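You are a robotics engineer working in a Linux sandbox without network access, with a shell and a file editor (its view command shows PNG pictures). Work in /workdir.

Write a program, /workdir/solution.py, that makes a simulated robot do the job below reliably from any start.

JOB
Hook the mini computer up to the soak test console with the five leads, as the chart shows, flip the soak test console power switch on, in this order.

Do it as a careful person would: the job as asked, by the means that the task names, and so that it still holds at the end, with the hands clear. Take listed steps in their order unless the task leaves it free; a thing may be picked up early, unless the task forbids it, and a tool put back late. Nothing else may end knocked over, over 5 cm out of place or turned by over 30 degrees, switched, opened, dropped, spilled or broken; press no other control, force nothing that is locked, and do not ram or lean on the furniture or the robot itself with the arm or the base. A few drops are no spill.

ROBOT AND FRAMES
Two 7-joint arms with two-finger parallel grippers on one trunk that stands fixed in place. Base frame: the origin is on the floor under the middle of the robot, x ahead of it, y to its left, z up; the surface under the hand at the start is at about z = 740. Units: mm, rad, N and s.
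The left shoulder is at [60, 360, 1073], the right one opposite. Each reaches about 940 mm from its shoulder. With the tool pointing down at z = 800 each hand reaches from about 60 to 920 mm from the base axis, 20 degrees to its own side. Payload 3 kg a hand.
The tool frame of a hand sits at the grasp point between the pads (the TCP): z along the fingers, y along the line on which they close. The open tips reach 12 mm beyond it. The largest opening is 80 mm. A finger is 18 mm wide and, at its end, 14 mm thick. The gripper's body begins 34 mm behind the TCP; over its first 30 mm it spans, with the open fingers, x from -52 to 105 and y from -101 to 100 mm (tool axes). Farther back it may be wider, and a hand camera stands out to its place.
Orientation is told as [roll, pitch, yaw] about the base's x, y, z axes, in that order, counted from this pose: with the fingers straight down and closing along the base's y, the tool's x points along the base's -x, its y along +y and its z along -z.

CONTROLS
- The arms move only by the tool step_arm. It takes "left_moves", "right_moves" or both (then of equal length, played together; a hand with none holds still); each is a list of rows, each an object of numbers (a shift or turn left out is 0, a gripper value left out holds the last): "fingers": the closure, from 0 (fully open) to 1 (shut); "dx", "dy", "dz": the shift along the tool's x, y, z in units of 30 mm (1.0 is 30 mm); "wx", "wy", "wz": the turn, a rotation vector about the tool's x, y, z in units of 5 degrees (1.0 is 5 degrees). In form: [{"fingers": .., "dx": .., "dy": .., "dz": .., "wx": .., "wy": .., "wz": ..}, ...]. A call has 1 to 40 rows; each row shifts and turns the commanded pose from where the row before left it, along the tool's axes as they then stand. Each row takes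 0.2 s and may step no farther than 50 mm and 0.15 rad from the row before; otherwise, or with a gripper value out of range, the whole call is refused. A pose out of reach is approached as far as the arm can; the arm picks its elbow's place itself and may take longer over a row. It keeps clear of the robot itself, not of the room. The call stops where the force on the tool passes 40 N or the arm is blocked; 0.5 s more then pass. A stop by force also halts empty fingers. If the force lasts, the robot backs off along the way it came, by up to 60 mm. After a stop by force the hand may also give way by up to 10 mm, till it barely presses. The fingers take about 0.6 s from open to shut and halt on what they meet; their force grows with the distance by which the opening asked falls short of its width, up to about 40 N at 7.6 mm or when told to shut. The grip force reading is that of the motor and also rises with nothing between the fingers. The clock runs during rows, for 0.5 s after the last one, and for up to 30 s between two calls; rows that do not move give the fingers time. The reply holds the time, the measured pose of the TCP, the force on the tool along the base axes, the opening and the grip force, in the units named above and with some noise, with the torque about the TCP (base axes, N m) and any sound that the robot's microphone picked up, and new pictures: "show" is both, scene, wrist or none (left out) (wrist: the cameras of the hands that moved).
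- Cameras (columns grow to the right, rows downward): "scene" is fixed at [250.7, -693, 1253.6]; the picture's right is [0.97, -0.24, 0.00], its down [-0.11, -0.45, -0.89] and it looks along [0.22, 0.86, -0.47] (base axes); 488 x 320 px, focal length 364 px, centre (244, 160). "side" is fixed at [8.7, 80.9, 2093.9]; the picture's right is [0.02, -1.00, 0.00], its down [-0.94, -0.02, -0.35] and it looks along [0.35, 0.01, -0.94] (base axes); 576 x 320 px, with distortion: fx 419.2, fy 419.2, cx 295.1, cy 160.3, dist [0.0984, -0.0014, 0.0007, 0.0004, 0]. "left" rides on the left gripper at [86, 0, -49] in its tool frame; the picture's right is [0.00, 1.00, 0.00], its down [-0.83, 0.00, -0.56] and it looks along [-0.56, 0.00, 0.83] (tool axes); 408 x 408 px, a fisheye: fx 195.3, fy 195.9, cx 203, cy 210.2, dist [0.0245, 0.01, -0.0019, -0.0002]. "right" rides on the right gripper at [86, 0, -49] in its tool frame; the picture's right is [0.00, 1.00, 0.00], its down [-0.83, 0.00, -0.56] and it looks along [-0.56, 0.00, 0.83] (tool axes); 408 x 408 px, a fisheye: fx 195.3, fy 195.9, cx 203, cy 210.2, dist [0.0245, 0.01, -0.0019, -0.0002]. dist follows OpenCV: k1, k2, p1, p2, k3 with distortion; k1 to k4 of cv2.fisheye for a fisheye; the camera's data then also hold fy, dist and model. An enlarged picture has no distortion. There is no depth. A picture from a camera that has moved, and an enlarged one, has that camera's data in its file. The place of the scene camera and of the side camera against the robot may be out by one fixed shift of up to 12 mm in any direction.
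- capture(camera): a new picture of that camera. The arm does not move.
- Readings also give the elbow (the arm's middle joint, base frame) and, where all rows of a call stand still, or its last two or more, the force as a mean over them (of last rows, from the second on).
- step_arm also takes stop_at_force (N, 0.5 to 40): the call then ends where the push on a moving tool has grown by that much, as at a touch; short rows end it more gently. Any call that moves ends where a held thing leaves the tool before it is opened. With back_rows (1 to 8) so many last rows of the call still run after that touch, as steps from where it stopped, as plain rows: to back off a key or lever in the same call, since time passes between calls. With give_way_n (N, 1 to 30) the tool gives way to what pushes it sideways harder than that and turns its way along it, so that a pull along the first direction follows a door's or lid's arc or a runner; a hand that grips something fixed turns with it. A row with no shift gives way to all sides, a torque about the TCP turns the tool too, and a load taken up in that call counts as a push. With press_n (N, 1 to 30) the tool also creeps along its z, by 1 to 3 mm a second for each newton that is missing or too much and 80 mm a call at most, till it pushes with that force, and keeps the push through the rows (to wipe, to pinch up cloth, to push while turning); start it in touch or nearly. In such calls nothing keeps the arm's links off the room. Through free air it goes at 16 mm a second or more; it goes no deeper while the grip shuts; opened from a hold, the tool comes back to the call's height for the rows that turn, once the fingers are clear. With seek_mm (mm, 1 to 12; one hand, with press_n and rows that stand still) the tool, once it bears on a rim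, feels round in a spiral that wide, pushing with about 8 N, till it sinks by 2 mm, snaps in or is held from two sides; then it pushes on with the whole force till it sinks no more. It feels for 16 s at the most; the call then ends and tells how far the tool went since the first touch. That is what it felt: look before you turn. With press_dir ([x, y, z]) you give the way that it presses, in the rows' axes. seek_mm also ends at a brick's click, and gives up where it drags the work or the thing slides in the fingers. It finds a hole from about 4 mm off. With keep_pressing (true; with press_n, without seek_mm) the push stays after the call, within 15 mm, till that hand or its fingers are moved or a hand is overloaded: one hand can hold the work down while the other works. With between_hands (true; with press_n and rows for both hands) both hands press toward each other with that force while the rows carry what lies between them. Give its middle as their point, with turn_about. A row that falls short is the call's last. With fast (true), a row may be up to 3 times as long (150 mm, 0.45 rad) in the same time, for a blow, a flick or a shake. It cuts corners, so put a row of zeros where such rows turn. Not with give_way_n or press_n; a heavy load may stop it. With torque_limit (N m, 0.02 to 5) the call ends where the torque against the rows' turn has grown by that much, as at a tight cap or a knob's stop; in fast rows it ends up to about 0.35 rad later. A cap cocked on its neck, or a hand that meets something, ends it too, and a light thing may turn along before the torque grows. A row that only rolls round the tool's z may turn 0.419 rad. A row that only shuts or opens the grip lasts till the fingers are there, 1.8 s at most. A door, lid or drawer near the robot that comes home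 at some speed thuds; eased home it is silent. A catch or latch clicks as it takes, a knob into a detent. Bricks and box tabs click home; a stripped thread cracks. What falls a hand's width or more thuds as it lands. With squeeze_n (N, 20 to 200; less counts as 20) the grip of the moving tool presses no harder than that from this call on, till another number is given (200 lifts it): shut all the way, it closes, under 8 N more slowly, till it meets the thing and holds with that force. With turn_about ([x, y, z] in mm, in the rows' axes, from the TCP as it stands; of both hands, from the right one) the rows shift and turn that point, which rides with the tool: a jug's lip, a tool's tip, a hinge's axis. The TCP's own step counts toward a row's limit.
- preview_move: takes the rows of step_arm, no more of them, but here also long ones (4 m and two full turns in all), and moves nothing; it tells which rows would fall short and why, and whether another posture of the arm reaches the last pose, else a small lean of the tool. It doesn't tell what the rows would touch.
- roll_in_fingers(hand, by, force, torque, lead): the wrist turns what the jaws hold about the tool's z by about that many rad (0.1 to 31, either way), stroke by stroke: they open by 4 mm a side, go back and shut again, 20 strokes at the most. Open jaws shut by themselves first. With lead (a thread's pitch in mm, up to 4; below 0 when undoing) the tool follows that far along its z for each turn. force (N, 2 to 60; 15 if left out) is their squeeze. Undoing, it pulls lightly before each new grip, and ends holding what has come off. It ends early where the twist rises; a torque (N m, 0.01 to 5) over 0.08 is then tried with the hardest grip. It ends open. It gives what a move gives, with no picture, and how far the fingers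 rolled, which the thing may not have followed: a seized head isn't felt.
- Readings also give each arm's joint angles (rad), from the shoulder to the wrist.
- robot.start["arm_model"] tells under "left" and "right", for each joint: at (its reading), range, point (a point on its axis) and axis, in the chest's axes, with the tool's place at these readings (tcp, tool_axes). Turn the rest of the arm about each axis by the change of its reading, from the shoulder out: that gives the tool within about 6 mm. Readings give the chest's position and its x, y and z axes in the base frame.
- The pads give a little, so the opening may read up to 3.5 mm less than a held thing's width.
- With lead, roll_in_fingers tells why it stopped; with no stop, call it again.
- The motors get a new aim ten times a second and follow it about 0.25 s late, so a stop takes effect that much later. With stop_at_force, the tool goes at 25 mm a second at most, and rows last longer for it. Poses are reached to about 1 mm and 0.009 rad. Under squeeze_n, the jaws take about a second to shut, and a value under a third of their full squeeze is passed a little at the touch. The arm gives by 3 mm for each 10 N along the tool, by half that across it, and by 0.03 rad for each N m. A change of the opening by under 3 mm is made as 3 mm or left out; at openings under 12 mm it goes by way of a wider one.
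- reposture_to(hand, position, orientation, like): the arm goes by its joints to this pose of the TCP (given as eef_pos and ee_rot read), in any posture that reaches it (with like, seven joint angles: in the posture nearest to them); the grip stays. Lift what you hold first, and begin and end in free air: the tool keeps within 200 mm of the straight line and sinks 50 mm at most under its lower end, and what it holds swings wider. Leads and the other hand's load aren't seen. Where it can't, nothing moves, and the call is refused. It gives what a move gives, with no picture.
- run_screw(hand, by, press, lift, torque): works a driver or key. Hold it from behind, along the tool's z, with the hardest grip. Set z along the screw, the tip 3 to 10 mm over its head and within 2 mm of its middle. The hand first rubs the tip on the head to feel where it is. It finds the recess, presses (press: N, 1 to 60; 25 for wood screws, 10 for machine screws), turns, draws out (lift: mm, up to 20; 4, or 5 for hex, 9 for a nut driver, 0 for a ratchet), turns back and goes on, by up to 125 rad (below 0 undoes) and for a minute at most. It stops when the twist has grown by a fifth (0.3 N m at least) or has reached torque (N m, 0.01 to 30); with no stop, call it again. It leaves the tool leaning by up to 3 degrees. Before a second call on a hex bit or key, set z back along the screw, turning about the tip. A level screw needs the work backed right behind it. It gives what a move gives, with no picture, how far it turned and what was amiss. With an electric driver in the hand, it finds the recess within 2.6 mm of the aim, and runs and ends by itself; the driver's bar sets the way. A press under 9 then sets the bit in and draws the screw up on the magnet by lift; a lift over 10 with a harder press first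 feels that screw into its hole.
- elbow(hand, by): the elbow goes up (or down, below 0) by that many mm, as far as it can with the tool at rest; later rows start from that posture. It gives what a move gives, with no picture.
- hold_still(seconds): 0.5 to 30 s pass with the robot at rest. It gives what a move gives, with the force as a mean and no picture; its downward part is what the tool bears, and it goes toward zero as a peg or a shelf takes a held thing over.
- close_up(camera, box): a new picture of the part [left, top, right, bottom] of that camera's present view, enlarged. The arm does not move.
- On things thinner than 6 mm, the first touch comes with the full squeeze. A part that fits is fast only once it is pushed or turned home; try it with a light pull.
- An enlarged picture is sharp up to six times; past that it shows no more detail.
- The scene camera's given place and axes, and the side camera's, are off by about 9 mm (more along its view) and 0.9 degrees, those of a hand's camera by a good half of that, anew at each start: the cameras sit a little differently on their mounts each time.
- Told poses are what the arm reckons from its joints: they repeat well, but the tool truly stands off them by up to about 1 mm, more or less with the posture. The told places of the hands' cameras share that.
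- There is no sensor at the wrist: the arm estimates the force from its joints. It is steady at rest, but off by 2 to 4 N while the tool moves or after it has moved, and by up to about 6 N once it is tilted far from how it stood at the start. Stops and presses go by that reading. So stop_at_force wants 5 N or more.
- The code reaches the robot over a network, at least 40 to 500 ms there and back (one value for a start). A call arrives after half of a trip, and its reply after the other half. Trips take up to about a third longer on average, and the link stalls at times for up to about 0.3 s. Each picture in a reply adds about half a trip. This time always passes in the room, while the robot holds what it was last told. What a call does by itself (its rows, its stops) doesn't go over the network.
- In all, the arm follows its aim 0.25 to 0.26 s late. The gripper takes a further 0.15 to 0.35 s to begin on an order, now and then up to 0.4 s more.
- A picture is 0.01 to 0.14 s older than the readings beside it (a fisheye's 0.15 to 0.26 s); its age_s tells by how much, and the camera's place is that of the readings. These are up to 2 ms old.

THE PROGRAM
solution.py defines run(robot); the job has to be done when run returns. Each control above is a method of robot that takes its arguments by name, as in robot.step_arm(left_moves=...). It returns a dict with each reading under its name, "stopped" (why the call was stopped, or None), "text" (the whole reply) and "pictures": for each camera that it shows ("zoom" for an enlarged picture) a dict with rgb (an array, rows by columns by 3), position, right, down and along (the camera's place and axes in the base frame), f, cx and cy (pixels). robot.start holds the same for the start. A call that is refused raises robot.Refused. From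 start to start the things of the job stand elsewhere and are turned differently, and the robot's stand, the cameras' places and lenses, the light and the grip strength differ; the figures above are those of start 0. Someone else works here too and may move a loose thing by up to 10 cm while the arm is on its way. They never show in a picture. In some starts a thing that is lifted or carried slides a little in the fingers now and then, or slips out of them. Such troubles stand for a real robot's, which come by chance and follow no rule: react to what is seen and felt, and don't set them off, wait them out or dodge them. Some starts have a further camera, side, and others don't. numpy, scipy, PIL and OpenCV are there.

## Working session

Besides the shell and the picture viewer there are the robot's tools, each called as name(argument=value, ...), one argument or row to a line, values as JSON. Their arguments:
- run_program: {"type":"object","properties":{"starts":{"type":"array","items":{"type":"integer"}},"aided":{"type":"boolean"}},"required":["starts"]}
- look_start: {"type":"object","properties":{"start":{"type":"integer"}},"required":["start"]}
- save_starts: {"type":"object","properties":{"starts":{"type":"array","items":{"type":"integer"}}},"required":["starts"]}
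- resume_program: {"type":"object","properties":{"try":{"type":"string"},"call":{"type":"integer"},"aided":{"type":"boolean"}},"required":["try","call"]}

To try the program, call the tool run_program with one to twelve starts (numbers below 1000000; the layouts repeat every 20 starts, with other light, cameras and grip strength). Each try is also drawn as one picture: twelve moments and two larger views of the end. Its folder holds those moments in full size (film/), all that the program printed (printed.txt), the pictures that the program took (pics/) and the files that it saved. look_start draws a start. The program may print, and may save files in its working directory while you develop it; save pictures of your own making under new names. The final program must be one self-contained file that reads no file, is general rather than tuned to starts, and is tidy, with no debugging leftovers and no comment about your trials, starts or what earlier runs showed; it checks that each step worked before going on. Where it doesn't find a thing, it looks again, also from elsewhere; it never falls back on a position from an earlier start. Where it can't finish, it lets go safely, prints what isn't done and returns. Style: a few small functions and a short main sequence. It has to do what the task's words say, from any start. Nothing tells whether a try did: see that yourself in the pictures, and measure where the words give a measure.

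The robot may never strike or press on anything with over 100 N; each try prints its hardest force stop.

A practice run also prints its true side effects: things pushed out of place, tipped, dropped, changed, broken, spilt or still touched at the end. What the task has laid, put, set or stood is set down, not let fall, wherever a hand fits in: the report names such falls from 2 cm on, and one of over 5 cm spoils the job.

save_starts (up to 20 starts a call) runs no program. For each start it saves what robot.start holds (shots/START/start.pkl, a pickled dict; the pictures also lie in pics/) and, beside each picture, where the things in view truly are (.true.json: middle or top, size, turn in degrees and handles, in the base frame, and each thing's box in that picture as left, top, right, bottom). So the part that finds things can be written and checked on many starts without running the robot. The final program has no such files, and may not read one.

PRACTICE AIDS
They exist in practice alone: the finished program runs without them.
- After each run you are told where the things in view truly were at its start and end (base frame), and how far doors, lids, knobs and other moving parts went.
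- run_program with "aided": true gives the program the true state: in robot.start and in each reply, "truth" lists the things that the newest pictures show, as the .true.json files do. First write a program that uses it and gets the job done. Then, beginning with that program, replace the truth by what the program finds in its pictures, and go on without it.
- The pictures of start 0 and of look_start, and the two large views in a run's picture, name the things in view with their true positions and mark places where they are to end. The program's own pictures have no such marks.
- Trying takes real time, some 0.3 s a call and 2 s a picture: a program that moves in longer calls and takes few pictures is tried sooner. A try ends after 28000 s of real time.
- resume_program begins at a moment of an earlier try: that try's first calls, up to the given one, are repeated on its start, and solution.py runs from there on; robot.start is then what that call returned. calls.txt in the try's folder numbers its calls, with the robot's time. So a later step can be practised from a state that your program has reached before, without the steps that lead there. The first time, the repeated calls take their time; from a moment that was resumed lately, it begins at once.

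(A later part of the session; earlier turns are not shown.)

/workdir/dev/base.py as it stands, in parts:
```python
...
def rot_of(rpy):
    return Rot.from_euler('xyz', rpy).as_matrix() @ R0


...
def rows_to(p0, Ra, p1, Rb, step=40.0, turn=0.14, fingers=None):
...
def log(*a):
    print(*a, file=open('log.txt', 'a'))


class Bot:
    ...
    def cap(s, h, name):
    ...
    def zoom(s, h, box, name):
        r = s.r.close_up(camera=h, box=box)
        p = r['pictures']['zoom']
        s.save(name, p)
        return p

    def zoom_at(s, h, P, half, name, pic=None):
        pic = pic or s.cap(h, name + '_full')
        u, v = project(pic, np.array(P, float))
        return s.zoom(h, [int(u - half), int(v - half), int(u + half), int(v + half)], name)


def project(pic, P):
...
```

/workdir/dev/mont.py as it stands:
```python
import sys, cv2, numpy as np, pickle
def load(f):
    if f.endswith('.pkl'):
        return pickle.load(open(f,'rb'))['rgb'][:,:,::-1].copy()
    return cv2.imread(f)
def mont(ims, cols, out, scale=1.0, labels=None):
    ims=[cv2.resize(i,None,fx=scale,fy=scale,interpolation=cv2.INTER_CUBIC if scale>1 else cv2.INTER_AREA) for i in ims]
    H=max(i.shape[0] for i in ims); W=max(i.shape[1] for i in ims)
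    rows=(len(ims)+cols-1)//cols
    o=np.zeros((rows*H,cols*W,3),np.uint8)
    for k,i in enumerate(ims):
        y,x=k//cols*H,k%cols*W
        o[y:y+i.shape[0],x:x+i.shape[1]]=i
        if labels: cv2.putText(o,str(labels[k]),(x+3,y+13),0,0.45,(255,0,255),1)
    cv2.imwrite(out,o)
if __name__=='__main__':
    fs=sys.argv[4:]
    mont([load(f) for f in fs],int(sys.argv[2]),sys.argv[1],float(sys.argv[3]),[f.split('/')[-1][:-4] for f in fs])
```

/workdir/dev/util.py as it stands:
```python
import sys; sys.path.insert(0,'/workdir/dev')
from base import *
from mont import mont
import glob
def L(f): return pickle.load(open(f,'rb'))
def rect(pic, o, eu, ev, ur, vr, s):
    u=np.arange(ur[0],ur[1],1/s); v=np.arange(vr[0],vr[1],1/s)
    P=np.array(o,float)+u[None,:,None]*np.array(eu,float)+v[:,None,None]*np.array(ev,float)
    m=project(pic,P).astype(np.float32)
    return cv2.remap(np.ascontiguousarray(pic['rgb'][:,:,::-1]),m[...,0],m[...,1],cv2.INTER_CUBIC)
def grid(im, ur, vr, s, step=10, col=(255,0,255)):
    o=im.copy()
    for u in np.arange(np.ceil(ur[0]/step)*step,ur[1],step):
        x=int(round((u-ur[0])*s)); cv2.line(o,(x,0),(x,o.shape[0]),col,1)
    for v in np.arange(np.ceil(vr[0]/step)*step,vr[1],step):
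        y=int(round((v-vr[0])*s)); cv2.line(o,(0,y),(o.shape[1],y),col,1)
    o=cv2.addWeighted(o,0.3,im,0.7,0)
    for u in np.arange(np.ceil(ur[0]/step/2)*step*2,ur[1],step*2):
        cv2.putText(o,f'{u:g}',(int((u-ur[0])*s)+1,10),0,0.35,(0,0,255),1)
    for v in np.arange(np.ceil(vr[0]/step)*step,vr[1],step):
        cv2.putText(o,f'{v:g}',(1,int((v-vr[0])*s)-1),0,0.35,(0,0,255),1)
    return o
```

run_program(
  starts=[0],
  aided=true,
)

```text
start 0: the program ran to its end; ended at 44 s after 74 calls; force stops 0; side effects: none; picture: runs/005_start0/film.png
truly, at the start (base frame, mm): red power lead middle [367.0, 7.0, 742.0]; red power plug middle [347.0, 243.0, 746.0], turned 5.0 degrees; red power plug middle [387.0, -230.0, 746.0], turned -175.0 degrees; black video lead middle [413.0, 137.0, 742.0]; black video plug middle [408.0, 376.0, 745.0], turned 1.0 degrees; black video plug middle [417.0, -101.0, 745.0], turned -180.0 degrees; blue usb lead middle [278.0, 126.0, 742.0]; blue usb plug middle [291.0, 363.0, 745.0], turned -3.0 degrees; blue usb plug middle [264.0, -111.0, 745.0], turned 177.0 degrees; yellow network lead middle [447.0, 46.0, 742.0]; yellow network plug middle [463.0, 284.0, 746.0], turned -4.0 degrees; yellow network plug middle [430.0, -192.0, 746.0], turned 174.0 degrees; green sound lead middle [319.0, 161.0, 742.0]; green sound plug middle [328.0, 400.0, 745.0], turned -2.0 degrees; green sound plug middle [310.0, -78.0, 745.0], turned 178.0 degrees; soak test console power switch middle [522.0, -110.0, 839.0], turned to -0.0 degrees (shut 0.0, open 26.0)
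truly, at the end (base frame, mm): red power lead middle [367.0, 7.0, 742.0]; red power plug middle [347.0, 243.0, 746.0], turned 5.0 degrees; red power plug middle [387.0, -230.0, 746.0], turned -175.0 degrees; black video lead middle [413.0, 137.0, 742.0]; black video plug middle [408.0, 376.0, 745.0], turned 1.0 degrees; black video plug middle [417.0, -101.0, 745.0], turned -180.0 degrees; blue usb lead middle [278.0, 126.0, 742.0]; blue usb plug middle [291.0, 363.0, 745.0], turned -3.0 degrees; blue usb plug middle [264.0, -111.0, 745.0], turned 177.0 degrees; yellow network lead middle [447.0, 46.0, 742.0]; yellow network plug middle [463.0, 284.0, 746.0], turned -4.0 degrees; yellow network plug middle [430.0, -192.0, 746.0], turned 174.0 degrees; green sound lead middle [319.0, 161.0, 742.0]; green sound plug middle [328.0, 400.0, 745.0], turned -2.0 degrees; green sound plug middle [310.0, -78.0, 745.0], turned 178.0 degrees; soak test console power switch middle [522.0, -110.0, 839.0], turned to -0.0 degrees (shut 0.0, open 26.0)
truly, parts that move: soak test console power switch turns from 0 (shut) to 26 (open) degrees: -0 at the start, -0 to -0 on the way, -0 at the end
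```

```bash
cd /workdir; R=$(ls -d runs/* | tail -1); cut -c1-200 $R/log.txt | head -16; python3 dev/mont.py v/a.png 6 0.7 $R/rightz?.pkl $R/rightz1?.pkl $R/leftz?.pkl $R/leftz1?.pkl
```

```text
right go [454.  10. 878.] -> [453.2, 10.4, 878.2] [-0.002, -0.346, -0.002] None [0.511, 0.257, 0.227, 2.358, -0.833, 0.389, 1.482] [-1.0, -0.7, -0.7] 80.0
['stopped', 'text', 'taken', 'truth', 'pictures']
right go [404.  10. 868.] -> [404.5, 9.9, 867.9] [-0.001, -0.356, 0.0] None [0.576, 0.209, 0.22, 2.452, -0.932, 0.37, 1.646] [-0.2, 0.1, -0.9] 80.0
right go [454.  10. 803.] -> [453.7, 10.1, 803.0] [0.003, -0.352, 0.007] None [0.593, 0.452, 0.106, 2.281, -1.133, 0.29, 1.752] [-1.9, 0.3, -0.5] 80.0
right go [454.  60. 803.] -> [454.3, 60.5, 802.4] [0.003, -0.344, -0.003] None [0.621, 0.52, 0.169, 2.166, -1.018, 0.374, 1.705] [-0.5, -0.3, -0.5] 80.0
right go [454. -40. 803.] -> [453.4, -40.5, 803.7] [0.004, -0.353, -0.002] None [0.576, 0.394, 0.024, 2.379, -1.237, 0.215, 1.798] [0.2, 2.2, -1.8] 80.0
right go [394.  10. 808.] -> [394.5, 10.1, 808.2] [-0.009, -0.351, -0.001] None [0.681, 0.365, 0.106, 2.4, -1.162, 0.314, 1.887] [-0.6, 0.1, -0.6] 80.0
right go [394. -30. 838.] -> [394.2, -30.0, 837.1] [0.001, -0.351, 0.504] None [0.545, 0.257, 0.068, 2.525, -1.353, 0.052, 1.445] [-1.3, 0.2, -0.6] 80.0
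right go [394.  50. 838.] -> [394.3, 50.1, 838.5] [0.0, -0.347, -0.503] None [0.742, 0.36, 0.187, 2.271, -0.77, 0.607, 2.08] [-0.9, -0.2, -1.3] 80.0
right go [404.  10. 858.] -> [403.6, 10.3, 858.2] [0.003, 0.003, 0.005] None [0.319, 0.279, 0.478, 2.377, -0.246, 0.527, 0.99] [-0.2, 0.4, -1.7] 80.0
right go [404.  10. 858.] -> [403.8, 9.4, 857.7] [0.396, -0.299, -0.005] None [0.698, 0.283, -0.005, 2.62, -0.48, -0.269, 1.134] [-0.6, 0.2, -1.4] 80.0
right go [404.  10. 858.] -> [404.0, 9.6, 858.2] [-0.4, -0.306, 0.0] None [1.491, 0.372, -0.552, 2.262, -0.401, 0.771, 1.332] [0.7, 1.7, -0.6] 80.0
right go [434.  10. 858.] -> [434.2, 10.1, 857.9] [0.0, -0.598, 0.002] None [1.785, 0.483, -1.012, 2.44, -0.972, 0.068, 1.869] [-2.0, 0.9, -1.1] 80.0
right go [ 450 -300 1000] -> [450.4, -299.3, 1000.1] [0.007, 0.0, 0.003] None [1.258, -0.757, -1.08, 2.604, -0.744, 1.091, 0.721] [1.9, -1.0, -1.8] 80.0
left go [460. 275. 878.] -> [459.6, 275.3, 878.5] [0.0, -0.351, -0.002] None [-0.532, -0.016, 0.56, 2.803, -1.028, 0.002, 1.054] [-2.2, 0.8, 1.7] 80.0
left go [410. 275. 868.] -> [409.9, 274.9, 868.1] [0.0, -0.351, -0.002] None [-0.604, -0.066, 0.597, 2.848, -1.504, -0.038, 1.508] [-0.9, 0.8, -0.1] 80.0
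```

View /workdir/v/a.png

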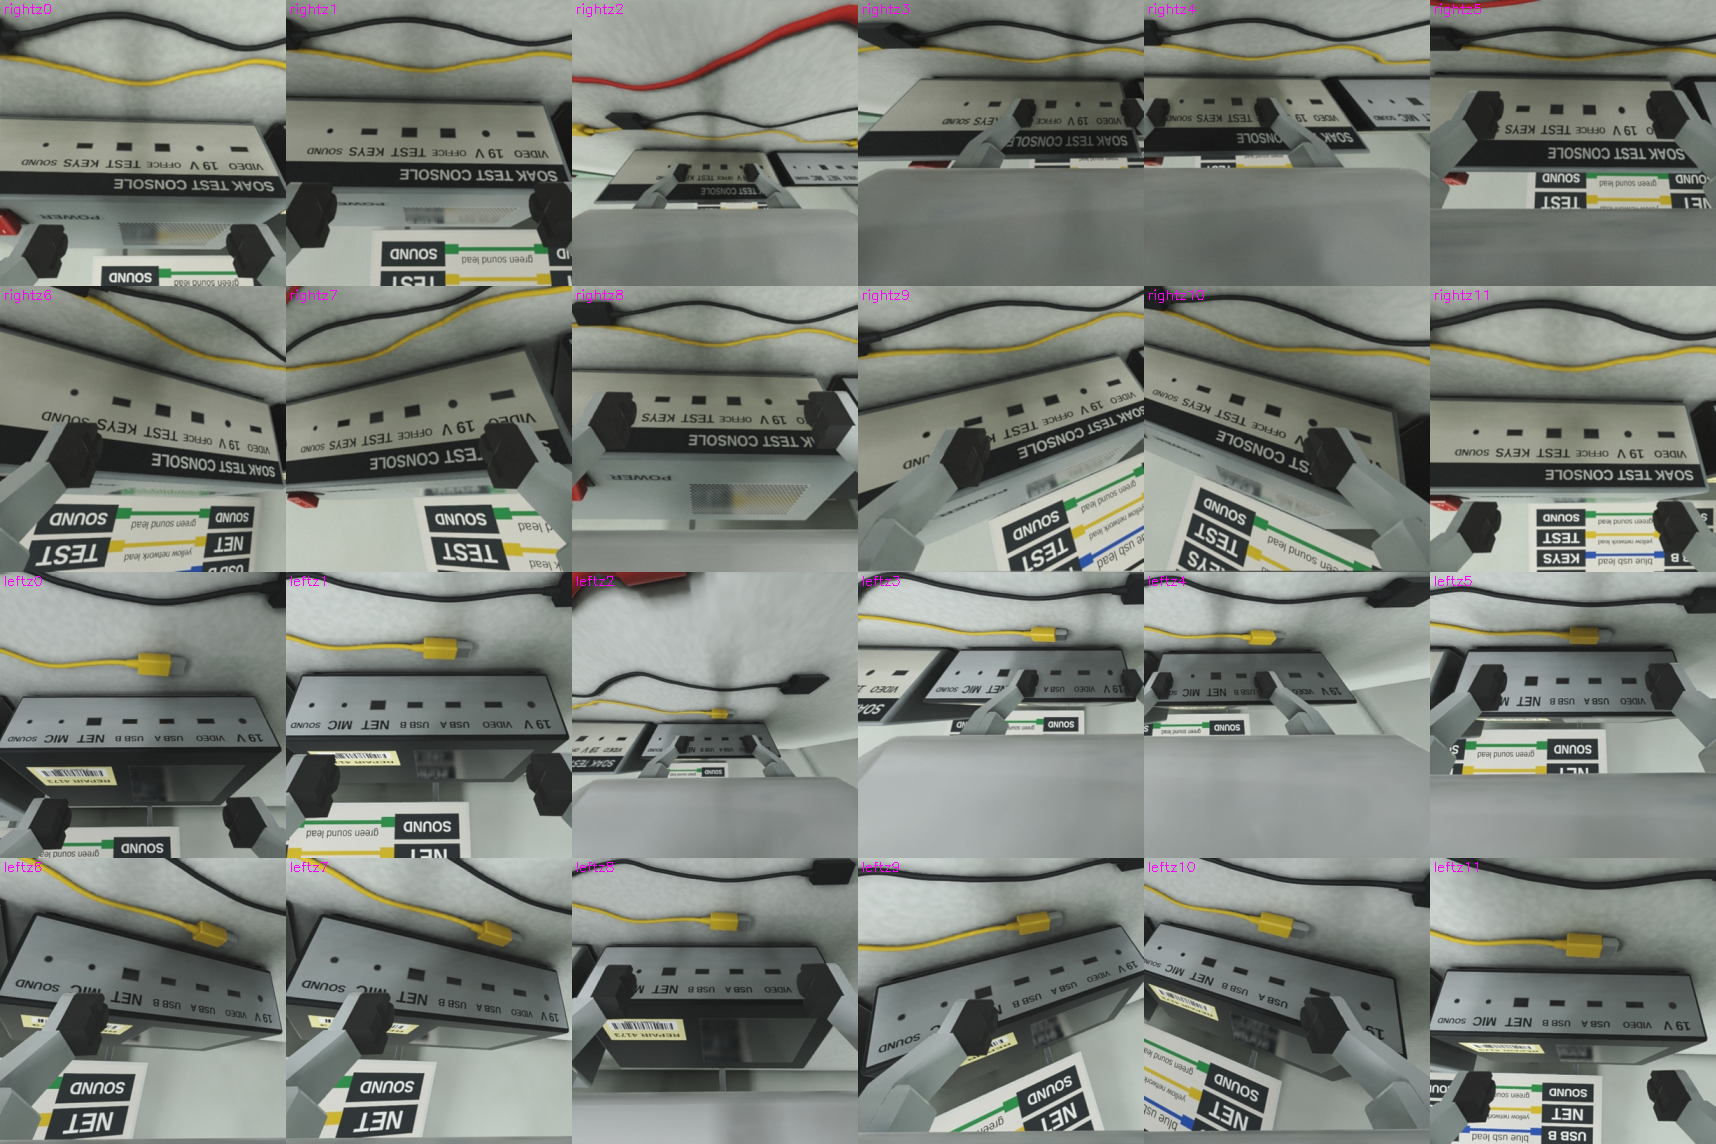

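```bash
cd /workdir; R=$(ls -d runs/* | tail -1); cut -c1-260 $R/log.txt | tail -11; cat > dev/ba.py <<'EOF'
from util import *
from scipy.optimize import least_squares
from scipy import ndimage as ndi
R='runs/005_start0/'
CT=np.array([86,0,-49.]); 
M={'right':dict(u=np.array([0,35.5,69.5,103.5,138.5,172.5]),sz=[(16,6),(7,7),(13,9.5),(13,9.5),(14,6),(5,5)],pose=[494,95,778,-0.04]),
   'left':dict(u=np.array([0,32,65,97,128,156,183.]),sz=[(7,7),(16,6),(14,6),(14,6),(13,9.5),(5,5),(5,5)],pose=[500,345,778,0])}
def frame(pose):
    c,s=np.cos(pose[3]),np.sin(pose[3])
    return np.array(pose[:3]),np.array([s,-c,0]),np.array([0,0,-1.]),np.array([c,s,0])
def corrected(pic,cal):
    A=np.array([pic['right'],pic['down'],pic['along']])
    p=dict(pic); p['position']=pic['position']+cal[:3]@A
    A2=Rot.from_rotvec(cal[3:]).as_matrix().T@A
    p['right'],p['down'],p['along']=A2
    return p
def blobs(pic,pose,S=4):
    o,eu,ev,n=frame(pose); ur,vr=(-40,230),(-20,20)
    g=cv2.cvtColor(rect(pic,o,eu,ev,ur,vr,S),cv2.COLOR_BGR2GRAY).astype(np.float32)
    g=cv2.GaussianBlur(g,(0,0),0.8)
    bg=cv2.morphologyEx(g,cv2.MORPH_CLOSE,np.ones((14*S+1,5*S+1)))
    d=1-g/np.maximum(bg,1)
    n_,lab,st,ce=cv2.connectedComponentsWithStats((d>0.3).astype(np.uint8))
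    out=[]
    for i in range(1,n_):
        x,y,w,h,a=st[i]
        if 3<w/S<22 and 3<h/S<14 and a/(w*h)>0.68:
            sl=(slice(max(0,y-6),y+h+6),slice(max(0,x-6),x+w+6))
            dd=d[sl]; top=np.median(dd[lab[sl]==i]); wt=np.clip((dd/top-0.35)/0.3,0,1)*cv2.dilate((lab[sl]==i).astype(np.uint8),np.ones((7,7)))
            cy,cx=ndi.center_of_mass(wt)
            u,v=(cx+sl[1].start)/S+ur[0],(cy+sl[0].start)/S+vr[0]
            out.append((u,v,wt.sum(1).max()/S,wt.sum(0).max()/S,project(pic,o+u*eu+v*ev)))
    return out
for h in ['right','left']:
    m=M[h]; pose=np.array(m['pose'],float); cal=np.zeros(6); U=m['u'].copy()
    pics=[L(R+f'{h}z{k}.pkl') for k in range(12)]
    for it in range(3):
        obs=[]
        for k,p in enumerate(pics):
            B=blobs(corrected(p,cal),pose)
            best=(0,)
            for b in B:
                for j in range(len(U)):
                    du,dv=b[0]-U[j],b[1]
                    if abs(du)>(20 if it==0 else 5): continue
                    mm=[(jj,bb) for jj in range(len(U)) for bb in B if abs(bb[0]-U[jj]-du)<(5 if it==0 else 2) and abs(bb[1]-dv)<3 and abs(bb[2]-m['sz'][jj][0])<2.5 and abs(bb[3]-m['sz'][jj][1])<2]
                    if len(mm)>best[0]: best=(len(mm),mm)
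            if best[0]>=3: obs+=[(k,j,b) for j,b in best[1]]
        def res(x):
            o,eu,ev,n=frame(x[:4]); u=np.r_[0,x[10:]]
            r=[]
            for k,j,b in obs:
                p=corrected(pics[k],x[4:10]); P=o+u[j]*eu
                r+=list((project(p,P)-b[4])/p['f']*((P-p['position'])@p['along']))
            return np.r_[r,x[4:7]/50,x[7:10]/0.1]
        s=least_squares(res,np.r_[pose,cal,U[1:]],loss='soft_l1',f_scale=0.3,x_scale='jac')
        pose,cal,U=s.x[:4],s.x[4:10],np.r_[0,s.x[10:]]
    np.set_printoptions(precision=2,suppress=True,linewidth=150)
    print(h,len(obs),pose[:3],np.degrees(pose[3]),cal[:3],np.degrees(cal[3:]),U)
    r=res(s.x)[:-6].reshape(-1,2)
    for k in range(12):
        rr=r[[i for i,o in enumerate(obs) if o[0]==k]]
        if len(rr): print('  ',k,len(rr),rr.mean(0),rr.std(0))
    for j in range(len(U)): print('   size',j,np.median([o[2][2:4] for o in obs if o[1]==j],0))
    pickle.dump((pose,cal,U),open(f'dev/ba_{h}.pkl','wb'))
EOF
cd dev; ln -sfn ../runs runs; python3 ba.py 2>&1 | tail -50 || true
```

```text
left go [460. 275. 803.] -> [460.6, 275.3, 801.7] [0.0, -0.351, 0.007] None [-0.641, 0.361, 0.635, 2.573, -1.981, 0.206, 1.887] [-3.6, 0.7, 1.2] 80.0
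left go [460. 325. 803.] -> [459.7, 325.3, 803.7] [-0.002, -0.353, -0.002] None [-0.735, 0.347, 0.586, 2.567, -2.094, 0.133, 1.866] [-1.2, -0.5, 1.2] 80.0
left go [460. 225. 803.] -> [460.2, 224.4, 803.2] [0.003, -0.342, -0.002] None [-0.545, 0.377, 0.681, 2.562, -1.834, 0.267, 1.857] [-3.3, 1.3, 0.5] 80.0
left go [400. 275. 808.] -> [400.6, 274.4, 808.4] [-0.003, -0.358, -0.003] None [-0.859, 0.272, 0.866, 2.723, -2.159, 0.222, 2.084] [-2.4, 0.1, 0.6] 80.0
left go [400. 235. 838.] -> [399.0, 235.8, 837.5] [0.004, -0.347, 0.503] None [-1.342, 1.03, 1.506, 2.81, -1.787, 1.19, 2.073] [-2.2, 1.1, -0.5] 80.0
left go [400. 315. 838.] -> [399.6, 237.6, 837.4] [0.005, -0.349, 0.483] None [-1.354, 1.026, 1.504, 2.815, -1.796, 1.178, 2.053] [-3.1, 0.1, -0.3] 80.0
left go [410. 275. 858.] -> [409.8, 275.2, 858.2] [-0.012, 0.002, -0.007] None [-1.555, 1.136, 1.543, 2.726, -1.403, 1.155, 1.122] [-1.8, -0.4, -0.5] 80.0
left go [410. 275. 858.] -> [410.2, 275.0, 857.8] [0.41, -0.3, 0.002] None [-1.328, 0.871, 1.606, 2.775, -1.618, 1.318, 1.58] [-2.6, 2.8, 0.7] 80.0
left go [410. 275. 858.] -> [409.8, 274.2, 857.6] [-0.4, -0.302, 0.0] None [-2.845, -0.234, 2.609, 2.784, -1.48, -0.574, 1.251] [-0.8, 0.7, -1.3] 80.0
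left go [440. 275. 858.] -> [438.4, 275.3, 859.4] [-0.037, -0.567, 0.009] None [-2.047, -0.215, 2.344, 3.012, 0.005, -0.571, 0.344] [-2.3, 2.0, 1.1] 80.0
left go [ 450  450 1000] -> [441.3, 317.2, 893.7] [-0.024, -0.435, 0.0] None [-2.08, 0.103, 2.468, 2.902, 1.11, -0.22, -0.771] [-1.8, -0.2, 1.1] 80.0
right 64 [496.77  97.22 781.93] -2.315830796349973 [-0.31  3.8   4.07] [-0.4   0.18  0.24] [  0.    36.11  70.11 104.21 139.29 173.26]
   0 6 [-0.22  0.48] [0.17 0.03]
   1 6 [0.52 0.23] [0.07 0.04]
   2 4 [-0.7  -0.02] [0.16 0.19]
   3 5 [-0.2 -0.2] [0.15 0.06]
   4 5 [0.92 0.05] [0.15 0.1 ]
   5 4 [-0.4   0.11] [0.11 0.1 ]
   6 6 [-0.07 -0.03] [0.06 0.15]
   7 6 [-0.17 -0.74] [0.41 0.14]
   8 4 [ 0.52 -0.29] [0.04 0.09]
   9 6 [-0.13  0.29] [0.08 0.09]
   10 6 [-0.23 -0.12] [0.34 0.16]
   11 6 [ 0.73 -0.09] [0.22 0.08]
   size 0 [15.52  6.03]
   size 1 [6.95 6.83]
   size 2 [13.42  9.49]
   size 3 [13.39  9.51]
   size 4 [13.73  6.05]
   size 5 [5.02 4.91]
Traceback (most recent call last):
  File "/workdir/dev/ba.py", line 65, in <module>
    pickle.dump((pose,cal,U),open(f'dev/ba_{h}.pkl','wb'))
                             ~~~~^^^^^^^^^^^^^^^^^^^^^^^^
FileNotFoundError: [Errno 2] No such file or directory: 'dev/ba_right.pkl'
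```

```bash
cd /workdir; rm dev/runs; python3 dev/ba.py 2>&1 | tail -20; cat > dev/kin.py <<'EOF'
from util import *
from scipy.optimize import least_squares
st=L('/workdir/shots/0/start.pkl')
def fk(h,q,full=False):
    m=st['arm_model'][h]; R=np.eye(3); t=np.array(st['chest position']); pts=[];axs=[]
    for a,p,d in zip(m['axis'],m['point'],np.array(q)-m['at']):
        a=np.array(a);p=np.array(p)
        pts.append(R@p+t); axs.append(R@a)
        Q=cv2.Rodrigues(a/np.linalg.norm(a)*d)[0]
        t=t+R@(p-Q@p); R=R@Q
    P=R@m['tcp']+t; A=R@np.array(m['tool_axes']).T
    return (P,A,np.array(pts),np.array(axs)) if full else (P,A)
def ik(h,P,A,q0,fix=None,iters=60):
    q=np.array(q0,float); rng=np.array(st['arm_model'][h]['range'])
    for _ in range(iters):
        p,a,pts,axs=fk(h,q,True)
        e=np.r_[(P-p)/300,cv2.Rodrigues(A@a.T)[0].ravel()]
        if np.abs(e).max()<1e-4: return q
        J=np.vstack([np.cross(axs,p-pts).T/300,axs.T])
        if fix is not None: J[:,fix]=0
        dq=J.T@np.linalg.solve(J@J.T+1e-3*np.eye(6),e)
        q=np.clip(q+dq*min(1,0.4/np.abs(dq).max()),rng[:,0],rng[:,1])
    return None
def margin(h,q):
    rng=np.array(st['arm_model'][h]['range']); return np.minimum(q-rng[:,0],rng[:,1]-q).min()
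if __name__=='__main__':
    np.set_printoptions(precision=2,suppress=True,linewidth=170)
    print(fk('left',[-0.641, 0.361, 0.635, 2.573, -1.981, 0.206, 1.887])[0])
    rs=np.random.RandomState(0)
    for h,P,yaw in [('left',(460,300,785),0),('left',(460,120,785),0),('left',(620,350,785),0),('left',(270,400,755),1.57),('left',(450,300,755),1.57),('right',(460,-130,785),0),('right',(460,150,785),0),('right',(270,-200,755),-1.57)]:
        print(h,P,yaw)
        A=rot_of([0,-0.35,yaw]); rng=np.array(st['arm_model'][h]['range'])
        for q1 in np.arange(-2,2.1,0.5):
            sols=[]
            for t in range(14):
                q0=rs.uniform(rng[:,0],rng[:,1])*[0,.4,.6,0,.8,.3,.7]+[q1,0,0,2.4,0,0,0]
                q=ik(h,np.array(P,float),A,q0,0,30)
                if q is not None and fk(h,q,True)[2][3][2]>1150 and not any(np.abs(q-s).max()<0.1 for s in sols): sols.append(q)
            for q in sols:
                if margin(h,q)>0.1: print('    ',q,round(margin(h,q),2),fk(h,q,True)[2][3].round())
EOF
python3 dev/kin.py
```

```text
left 54 [497.59 212.64 780.48] -0.24590068725851397 [-1.71 -0.17  1.39] [-0.86  0.2   0.24] [  0.   -82.49 -48.45 -48.45 -15.5   14.61 183.  ]
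   0 5 [-0.14 -0.29] [0.06 0.06]
   1 5 [-0.05 -0.02] [0.03 0.02]
   2 3 [ 0.41 -0.19] [0.1  0.01]
   3 3 [-0.03  0.06] [0.05 0.05]
   4 4 [-0.3  -0.02] [0.11 0.02]
   5 4 [-1.11 -0.05] [0.09 0.01]
   6 5 [0.13 0.13] [0.05 0.2 ]
   7 5 [-0.12  0.03] [0.05 0.15]
   8 5 [-0.2   0.06] [0.15 0.08]
   9 5 [0.42 0.12] [0.19 0.1 ]
   10 5 [0.28 0.06] [0.1  0.26]
   11 5 [0.18 0.04] [0.09 0.04]
   size 0 nan
   size 1 [13.7   6.03]
   size 2 [13.61  5.98]
   size 3 [13.61  5.98]
   size 4 [13.24  9.31]
   size 5 [4.82 4.68]
   size 6 nan
[460.39 275.71 801.45]
left (460, 300, 785) 0
     [-2.   -0.5   2.44  2.53  2.16  0.16 -1.6 ] 0.42 [ 195.  194. 1320.]
     [-1.5  -0.87  2.05  2.62  2.03  0.55 -1.18] 0.42 [ 115.   90. 1248.]
     [-1.    0.54  0.89  2.59 -2.05  0.37  1.76] 0.32 [ 227.  501. 1316.]
     [ 0.    0.39  0.28  2.8   0.47 -0.43 -0.22] 0.15 [ 254.  337. 1335.]
     [ 0.5   0.39 -0.34  2.83 -0.15 -0.4   0.35] 0.17 [ 242.  292. 1336.]
     [ 1.    0.46 -0.58  2.5   2.24  0.1  -1.73] 0.54 [ 207.  214. 1325.]
     [ 1.5   0.71 -0.99  2.59  2.04  0.39 -1.3 ] 0.44 [ 146.  126. 1283.]
     [ 2.   -0.65 -2.13  2.61 -2.03  0.47  1.67] 0.41 [ 217.  536. 1298.]
left (460, 120, 785) 0
     [-2.   -0.47  2.66  2.63  0.11 -0.18  0.62] 0.2 [ 182.  186. 1321.]
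     [-1.5  -0.7   2.36  2.42  1.63  0.17 -0.58] 0.5 [ 101.  109. 1278.]
     [-0.5   0.63  0.91  2.45 -1.77  0.57  1.91] 0.17 [ 291.  412. 1297.]
     [ 0.5   0.55  0.34  2.34  1.59 -0.41 -0.88] 0.16 [ 250.  225. 1302.]
     [ 1.    0.48 -0.58  2.43 -1.44 -0.09  1.96] 0.11 [ 210.  211. 1322.]
     [ 1.5   0.62 -0.64  2.42  1.58  0.07 -0.58] 0.62 [ 126.  126. 1291.]
     [ 2.    1.07 -1.1   2.45  1.77  0.58 -0.48] 0.59 [   4.   61. 1191.]
left (620, 350, 785) 0
     [-2.   -0.97  2.14  2.19  1.72  0.59 -1.09] 0.72 [ 242.  129. 1214.]
     [-1.    0.86  0.89  2.18 -1.67  0.49  1.15] 0.85 [ 262.  555. 1240.]
     [-0.5   0.61  0.36  2.19 -1.38  0.13  1.12] 0.7 [ 288.  451. 1288.]
     [ 0.    0.54 -0.04  2.34 -0.36 -0.1   0.33] 0.48 [ 294.  364. 1301.]
     [ 0.5   0.6  -0.32  2.2   1.33  0.09 -1.05] 0.67 [ 286.  266. 1289.]
     [ 1.    0.83 -0.85  2.18  1.64  0.44 -1.11] 0.85 [ 258.  166. 1246.]
     [ 2.   -1.02 -2.1   2.19 -1.76  0.66  1.12] 0.7 [ 246.  595. 1202.]
left (270, 400, 755) 1.57
     [-2.   -0.58  2.63  2.85  2.11 -0.    0.13] 0.19 [ 194.  165. 1298.]
     [ 0.5   0.29 -0.67  2.92 -1.9   0.18 -2.96] 0.11 [ 217.  332. 1358.]
     [ 1.5   0.69 -0.71  2.93  1.89  0.21  0.5 ] 0.11 [ 132.  115. 1276.]
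left (450, 300, 755) 1.57
     [-2.   -0.56  2.41  2.63  0.21  0.25  1.82] 0.26 [ 202.  183. 1308.]
     [-1.5  -1.02  2.11  2.52  1.21  0.63  1.15] 0.52 [ 110.   64. 1201.]
     [-1.    0.87  1.1   2.5  -1.53  1.1  -3.39] 0.26 [ 265.  544. 1248.]
     [-0.5   0.49  0.63  2.52 -1.24  0.67 -3.47] 0.18 [ 265.  416. 1321.]
     [ 1.5   0.84 -0.94  2.55  0.98  0.45  1.27] 0.49 [ 145.   97. 1247.]
     [ 2.   -1.14 -1.92  2.5  -1.67  1.36 -3.39] 0.25 [ 255.  600. 1178.]
right (460, -130, 785) 0
     [-1.5  -0.7   2.35  2.43  1.67  0.18 -0.63] 0.51 [ 101. -110. 1278.]
     [-0.5   0.61  0.88  2.46 -1.78  0.54  1.91] 0.16 [ 286. -411. 1303.]
     [ 0.5   0.53  0.32  2.38  1.53 -0.4  -0.82] 0.18 [ 247. -228. 1306.]
     [ 1.5   0.62 -0.66  2.43  1.64  0.08 -0.65] 0.61 [ 127. -127. 1292.]
     [ 2.    1.08 -1.11  2.46  1.8   0.59 -0.51] 0.57 [   4.  -60. 1189.]
right (460, 150, 785) 0
     [-1.5  -0.88  2.46  1.93  0.53  0.37  0.71] 0.4 [  92.  -73. 1225.]
     [ 0.    1.19  1.11  1.84 -1.67  1.12  1.85] 0.23 [ 367. -286. 1157.]
     [ 0.5   0.76  0.45  1.86 -1.13  0.62  1.76] 0.31 [ 281. -198. 1251.]
     [ 1.    0.69 -0.09  1.92 -0.62  0.39  1.49] 0.59 [ 209. -142. 1265.]
     [ 1.5   0.8  -0.55  1.95  0.23  0.32  0.92] 0.9 [ 123.  -88. 1243.]
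right (270, -200, 755) -1.57
     [-2.   -0.26  2.71  2.9  -0.58  0.29 -3.42] 0.14 [ 155. -236. 1360.]
     [-1.   -0.63  2.21  2.85  1.01  0.45  1.76] 0.19 [  -6. -134. 1299.]
     [-0.5   0.51  0.99  2.8  -1.32  0.76 -2.94] 0.23 [ 264. -393. 1326.]
     [ 0.    0.3   0.57  2.83 -1.1   0.51 -3.06] 0.2 [ 220. -316. 1354.]
     [ 0.5   0.24  0.12  2.86 -0.92  0.4  -3.19] 0.18 [ 192. -277. 1360.]
     [ 1.    0.25 -0.31  2.89 -0.68  0.31 -3.35] 0.15 [ 164. -245. 1360.]
     [ 2.    0.52 -0.86  2.87  0.79  0.35  1.91] 0.16 [  32. -149. 1320.]
```

```bash
cd /workdir; sed -i 's/u=np.array(\[0,32,65,97,128,156,183.\])/u=np.array([0,33,68,102,135,165,193.])/; s/pose=\[500,345,778,0\]/pose=[497,363,780,0]/' dev/ba.py; python3 dev/ba.py 2>&1 | tail -20 | grep -v '^   [0-9]'
cat > dev/base2.py <<'EOF'


class Arm:
    """Tracks the commanded pose."""
    def __init__(s, b, h):
        s.b, s.h, s.r = b, h, b.r
        s.sync()

    def sync(s):
        s.p, s.R = s.b.pose(s.h)

    def rd(s, k):
        return np.array(s.b.last[s.h + '_' + k])

    def step(s, rows, tag='', **kw):
        r = s.b.last = s.r.step_arm(**{s.h + '_moves': rows}, **kw)
        return r

    def report(s, tag):
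        r = s.b.last
        p, R = s.b.pose(s.h)
        log(tag, s.h, 't', r['time'], 'pos', p, 'err', np.round(p - s.p, 1), np.round(Rot.from_matrix(R @ s.R.T).as_rotvec(), 3), 'F', s.rd('contact_force'), 'T', s.rd('torque'), 'w', s.rd('grip_width'), s.rd('finger_force'), 'q', np.round(s.rd('joint angles'), 2), r['stopped'])

    def move(s, p, rpy=None, fingers=None, step=40.0, tail=0, tag='', **kw):
        R = s.R if rpy is None else rot_of(rpy)
        p = np.array(p, float)
        rows = rows_to(s.p, s.R, p, R, step, fingers=fingers) + [{}] * tail
        for i in range(0, len(rows), 40):
            r = s.step(rows[i:i + 40], **kw)
        s.p, s.R = p, R
        s.report(tag)
        if r['stopped']:
            log(r['text'].split('\n')[:2], r['text'].split('\n')[-2:])
            s.sync()
        return r

    def grip(s, w, **kw):
        r = s.step([{'fingers': float(np.clip(1 - w / 80, 0, 1))}], **kw)
        s.report('grip')
        return r

    def preview(s, *poses):
        p, R, rows = s.p, s.R, []
        for q, rpy in poses:
            rows += rows_to(p, R, np.array(q, float), rot_of(rpy), 4000, 3)
            p, R = np.array(q, float), rot_of(rpy)
        r = s.r.preview_move(**{s.h + '_moves': rows})
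        log('preview', poses, {k: v for k, v in r.items() if k not in ('truth',)})
        return r


def truth(r, name):
    return [t for t in r['truth'] if name in t['name']]
EOF
cat dev/base.py dev/base2.py > solution.py; cat >> solution.py <<'EOF'


def run(robot):
    b = Bot(robot)
    A, B = Arm(b, 'left'), Arm(b, 'right')
    th = 0.17
    B.preview(((400, -80, 900), (0, -th, -1.57)), ((400, -80, 755), (0, -th, -1.57)), ((450, 0, 790), (0, -th, 0)))
    B.preview(((270, -50, 900), (0, -th, -1.57)), ((270, -50, 755), (0, -th, -1.57)), ((450, -80, 790), (0, -th, 0)))
    A.preview(((270, 200, 900), (0, -th, 1.57)), ((270, 200, 755), (0, -th, 1.57)), ((450, 300, 790), (0, -th, 0)))
    A.preview(((400, -80, 900), (0, -th, -1.57)))
    B.move([450, -350, 1100], [0, 0, 0])
    yaw = np.radians(87)
    A.move([291, 361, 900], [0, -th, yaw], fingers=0.5)
    A.move([291, 361, 800], tail=2)
    p = b.cap('left', 'pre')
    b.zoom_at('left', [291, 363, 745], 50, 'prez', p)
    for d in (0.5, 0.5, 0.5, -0.5, -0.5, -0.5, -0.5):
        A.move(A.p + [d, 0, 0], tag='small')
    A.move([291, 361, 760])
    A.move([291, 361, 745], stop_at_force=6, tag='table')
    A.move(A.p + [0, 0, 2], tag='up')
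    b.zoom('left', [169, 250, 237, 318], 'down')
    A.grip(0)
    b.cap('left', 'held0')
    b.zoom('left', [169, 250, 237, 318], 'held0z')
    A.move(A.p + [0, 0, 45])
    A.move([440, 261, 790], [0, -th, 0], tail=2)
    p = b.cap('left', 'held1')
    b.zoom('left', [169, 250, 237, 318], 'held1z')
    b.zoom('left', [135, 215, 271, 351], 'held1zz')
    b.cap('scene', 'scene')
    b.cap('side', 'side')
    log(truth(robot.capture(camera='left'), 'blue'))
EOF
```

```text
left 73 [498.24 365.17 780.71] -0.28397730458306136 [-1.75  0.65  1.13] [-0.65  0.18  0.25] [  0.    34.05  70.15 104.19 137.13 167.22 196.33]
   size 0 [6.86 6.79]
   size 1 [15.55  6.01]
   size 2 [13.7   6.03]
   size 3 [13.62  5.98]
   size 4 [13.24  9.31]
   size 5 [4.81 4.68]
   size 6 [4.82 4.63]
```

run_program(
  starts=[0],
  aided=true,
)

```text
start 0: the program ran to its end; ended at 21 s after 31 calls; force stops 0; side effects: none; picture: runs/006_start0/film.png
truly, at the start (base frame, mm): red power lead middle [367.0, 7.0, 742.0]; red power plug middle [347.0, 243.0, 746.0], turned 5.0 degrees; red power plug middle [387.0, -230.0, 746.0], turned -175.0 degrees; black video lead middle [413.0, 137.0, 742.0]; black video plug middle [408.0, 376.0, 745.0], turned 1.0 degrees; black video plug middle [417.0, -101.0, 745.0], turned -180.0 degrees; blue usb lead middle [278.0, 126.0, 742.0]; blue usb plug middle [291.0, 363.0, 745.0], turned -3.0 degrees; blue usb plug middle [264.0, -111.0, 745.0], turned 177.0 degrees; yellow network lead middle [447.0, 46.0, 742.0]; yellow network plug middle [463.0, 284.0, 746.0], turned -4.0 degrees; yellow network plug middle [430.0, -192.0, 746.0], turned 174.0 degrees; green sound lead middle [319.0, 161.0, 742.0]; green sound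 plug middle [328.0, 400.0, 745.0], turned -2.0 degrees; green sound plug middle [310.0, -78.0, 745.0], turned 178.0 degrees; soak test console power switch middle [522.0, -110.0, 839.0], turned to -0.0 degrees (shut 0.0, open 26.0)
truly, at the end (base frame, mm): red power lead middle [367.0, 7.0, 742.0]; red power plug middle [347.0, 243.0, 746.0], turned 5.0 degrees; red power plug middle [387.0, -230.0, 746.0], turned -175.0 degrees; black video lead middle [413.0, 137.0, 742.0]; black video plug middle [408.0, 376.0, 745.0], turned 1.0 degrees; black video plug middle [417.0, -101.0, 745.0], turned -180.0 degrees; blue usb lead middle [278.0, 126.0, 742.0]; blue usb plug middle [291.0, 363.0, 745.0], turned -3.0 degrees; blue usb plug middle [264.0, -111.0, 745.0], turned 177.0 degrees; yellow network lead middle [447.0, 46.0, 742.0]; yellow network plug middle [463.0, 284.0, 746.0], turned -4.0 degrees; yellow network plug middle [430.0, -192.0, 746.0], turned 174.0 degrees; green sound lead middle [319.0, 161.0, 742.0]; green sound plug middle [328.0, 400.0, 745.0], turned -2.0 degrees; green sound plug middle [310.0, -78.0, 745.0], turned 178.0 degrees; soak test console power switch middle [522.0, -110.0, 839.0], turned to -0.0 degrees (shut 0.0, open 26.0)
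truly, parts that move: soak test console power switch turns from 0 (shut) to 26 (open) degrees: -0 at the start, -0 to -0 on the way, -0 at the end
```

```bash
cd /workdir; R=$(ls -d runs/* | tail -1); cut -c1-700 $R/log.txt; cat $R/calls.txt | tail -1; python3 dev/mont.py v/a.png 4 1 $R/{pre,prez,down,held0,held0z,held1,held1z,held1zz}.pkl
```

```text
preview (((400, -80, 900), (0, -0.17, -1.57)), ((400, -80, 755), (0, -0.17, -1.57)), ((450, 0, 790), (0, -0.17, 0))) {'stopped': None, 'text': 'every row is in reach', 'every row is in reach': '', 'pictures': {}}
preview (((270, -50, 900), (0, -0.17, -1.57)), ((270, -50, 755), (0, -0.17, -1.57)), ((450, -80, 790), (0, -0.17, 0))) {'stopped': None, 'text': 'every row is in reach', 'every row is in reach': '', 'pictures': {}}
preview (((270, 200, 900), (0, -0.17, 1.57)), ((270, 200, 755), (0, -0.17, 1.57)), ((450, 300, 790), (0, -0.17, 0))) {'stopped': None, 'text': 'every row is in reach', 'every row is in reach': '', 'pictures': {}}
preview (((400, -80, 900), (0, -0.17, -1.57)),) {'stopped': None, 'text': 'every row is in reach', 'every row is in reach': '', 'pictures': {}}
 right t 1.9 pos [ 449.6 -350.6 1100.2] err [-0.4 -0.6  0.2] [0.002 0.    0.002] F [ 0.2 -0.2 -0.5] T [-0.11  0.02  0.01] w 80.0 0.0 q [ 0.15 -0.51 -0.12  2.5  -0.06  1.15  0.08] None
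 left t 5.4 pos [315.2 359.7 921.8] err [24.2 -1.3 21.8] [-0.013  0.014 -0.161] F [-1.4 -0.3  1.5] T [-0.19 -0.31 -0.01] w 40.1 0.1 q [-0.87 -1.72  1.4   3.04  1.32  1.62  0.58] None
 left t 6.2 pos [317.2 358.7 911.4] err [ 26.2  -2.3 111.4] [-0.014  0.023 -0.162] F [-1.4 -0.5  0.9] T [ 0.15 -0.25  0.05] w 40.1 0.2 q [-0.87 -1.72  1.45  3.03  1.36  1.62  0.59] None
['stopped', 'text', 'taken', 'truth', 'pictures']
small left t 7.1 pos [316.8 358.8 911.5] err [ 25.3  -2.2 111.5] [-0.014  0.023 -0.161] F [-0.7  0.1  0.7] T [ 0.07 -0.28  0.06] w 40.1 0.0 q [-0.86 -1.69  1.44  3.03  1.35  1.59  0.59] None
small left t 7.8 pos [317.8 358.6 911.7] err [ 25.8  -2.4 111.7] [-0.014  0.023 -0.161] F [-1.5 -1.1  0.8] T [ 0.18 -0.39  0.01] w 40.1 0.0 q [-0.86 -1.66  1.44  3.03  1.34  1.56  0.6 ] None
small left t 8.6 pos [317.7 358.7 911.7] err [ 25.2  -2.3 111.7] [-0.014  0.023 -0.161] F [-1.8 -0.9  1.1] T [ 0.27 -0.36 -0.02] w 40.1 0.0 q [-0.86 -1.62  1.42  3.03  1.33  1.53  0.61] None
small left t 9.3 pos [317.9 358.6 911.7] err [ 25.9  -2.4 111.7] [-0.012  0.023 -0.161] F [-2.  -0.3  0.8] T [-0.02 -0.36  0.06] w 40.1 0.0 q [-0.86 -1.65  1.43  3.03  1.34  1.55  0.6 ] None
small left t 10.1 pos [317.8 358.6 911.7] err [ 26.3  -2.4 111.7] [-0.012  0.023 -0.162] F [-2.1  0.   1. ] T [-0.04 -0.42  0.07] w 40.1 0.0 q [-0.86 -1.67  1.44  3.03  1.35  1.57  0.6 ] None
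small left t 10.9 pos [316.9 358.8 911.6] err [ 25.9  -2.2 111.6] [-0.012  0.023 -0.162] F [-2.6  0.3 -0.1] T [-0.15 -0.5   0.06] w 40.1 0.1 q [-0.87 -1.71  1.45  3.03  1.36  1.61  0.59] None
small left t 11.6 pos [316.8 358.7 911.4] err [ 26.3  -2.3 111.4] [-0.014  0.023 -0.162] F [-2.7  0.6  0.2] T [-0.17 -0.49  0.  ] w 40.1 0.1 q [-0.87 -1.72  1.45  3.03  1.37  1.62  0.59] None
 left t 12.6 pos [318.1 358.5 891.7] err [ 27.1  -2.5 131.7] [-0.014  0.023 -0.161] F [-0.7 -2.   0.9] T [ 0.06 -0.06 -0.14] w 40.1 0.0 q [-0.86 -1.72  1.55  3.03  1.46  1.61  0.6 ] None
table left t 14.0 pos [318.5 357.6 878.7] err [ 27.5  -3.4 133.7] [-0.012  0.033 -0.16 ] F [-0.8 -0.4  1.8] T [-0.01 -0.33  0.22] w 40.1 0.0 q [-0.85 -1.72  1.61  3.03  1.51  1.61  0.61] None
up left t 14.9 pos [318.4 357.9 880.5] err [ 27.4  -3.1 133.5] [-0.013  0.032 -0.162] F [-1.4 -0.6  1.7] T [ 0.14 -0.4   0.22] w 40.1 0.0 q [-0.85 -1.72  1.6   3.03  1.5   1.61  0.6 ] None
grip left t 16.5 pos [318.4 357.9 880.5] err [ 27.4  -3.1 133.5] [-0.013  0.032 -0.162] F [-1.2 -0.8  1.8] T [ 0.15 -0.38  0.22] w 0.0 31.2 q [-0.85 -1.72  1.6   3.03  1.5   1.61  0.6 ] None
 left t 17.8 pos [318.7 358.5 924.2] err [ 27.7  -2.5 132.2] [-0.015  0.025 -0.164] F [-2.4  1.6  0. ] T [-0.41 -0.37 -0.03] w 0.0 30.9 q [-0.88 -1.66  1.38  3.02  1.29  1.57  0.59] None
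 left t 20.9 pos [449.5 236.  920.3] err [  9.5 -25.  130.3] [-0.019  0.026 -0.167] F [-0.4  0.9  0.3] T [-0.21 -0.07  0.  ] w 0.0 30.9 q [-1.04 -1.18  1.44  2.66  1.4   1.18 -0.75] None
[{'name': 'blue usb lead', 'centre': [278.0, 126.0, 742.0], 'corners': [[290.0, 340.0, 745.0], [266.0, -89.0, 745.0], [266.0, -89.0, 745.0], [290.0, 340.0, 745.0]], 'top_z': 745.0}, {'name': 'blue usb plug', 'centre': [291.0, 363.0, 745.0], 'size': [17.0, 10.0, 49.0], 'yaw': -3.0, 'tilt': 90, 'foot_top_z': [740.0, 750.0]}, {'name': 'blue usb plug', 'centre': [264.0, -111.0, 745.0], 'size': [17.0, 10.0, 49.0], 'yaw': 177.0, 'tilt': 90, 'foot_top_z': [740.0, 750.0]}]
31 21.4 s capture
```

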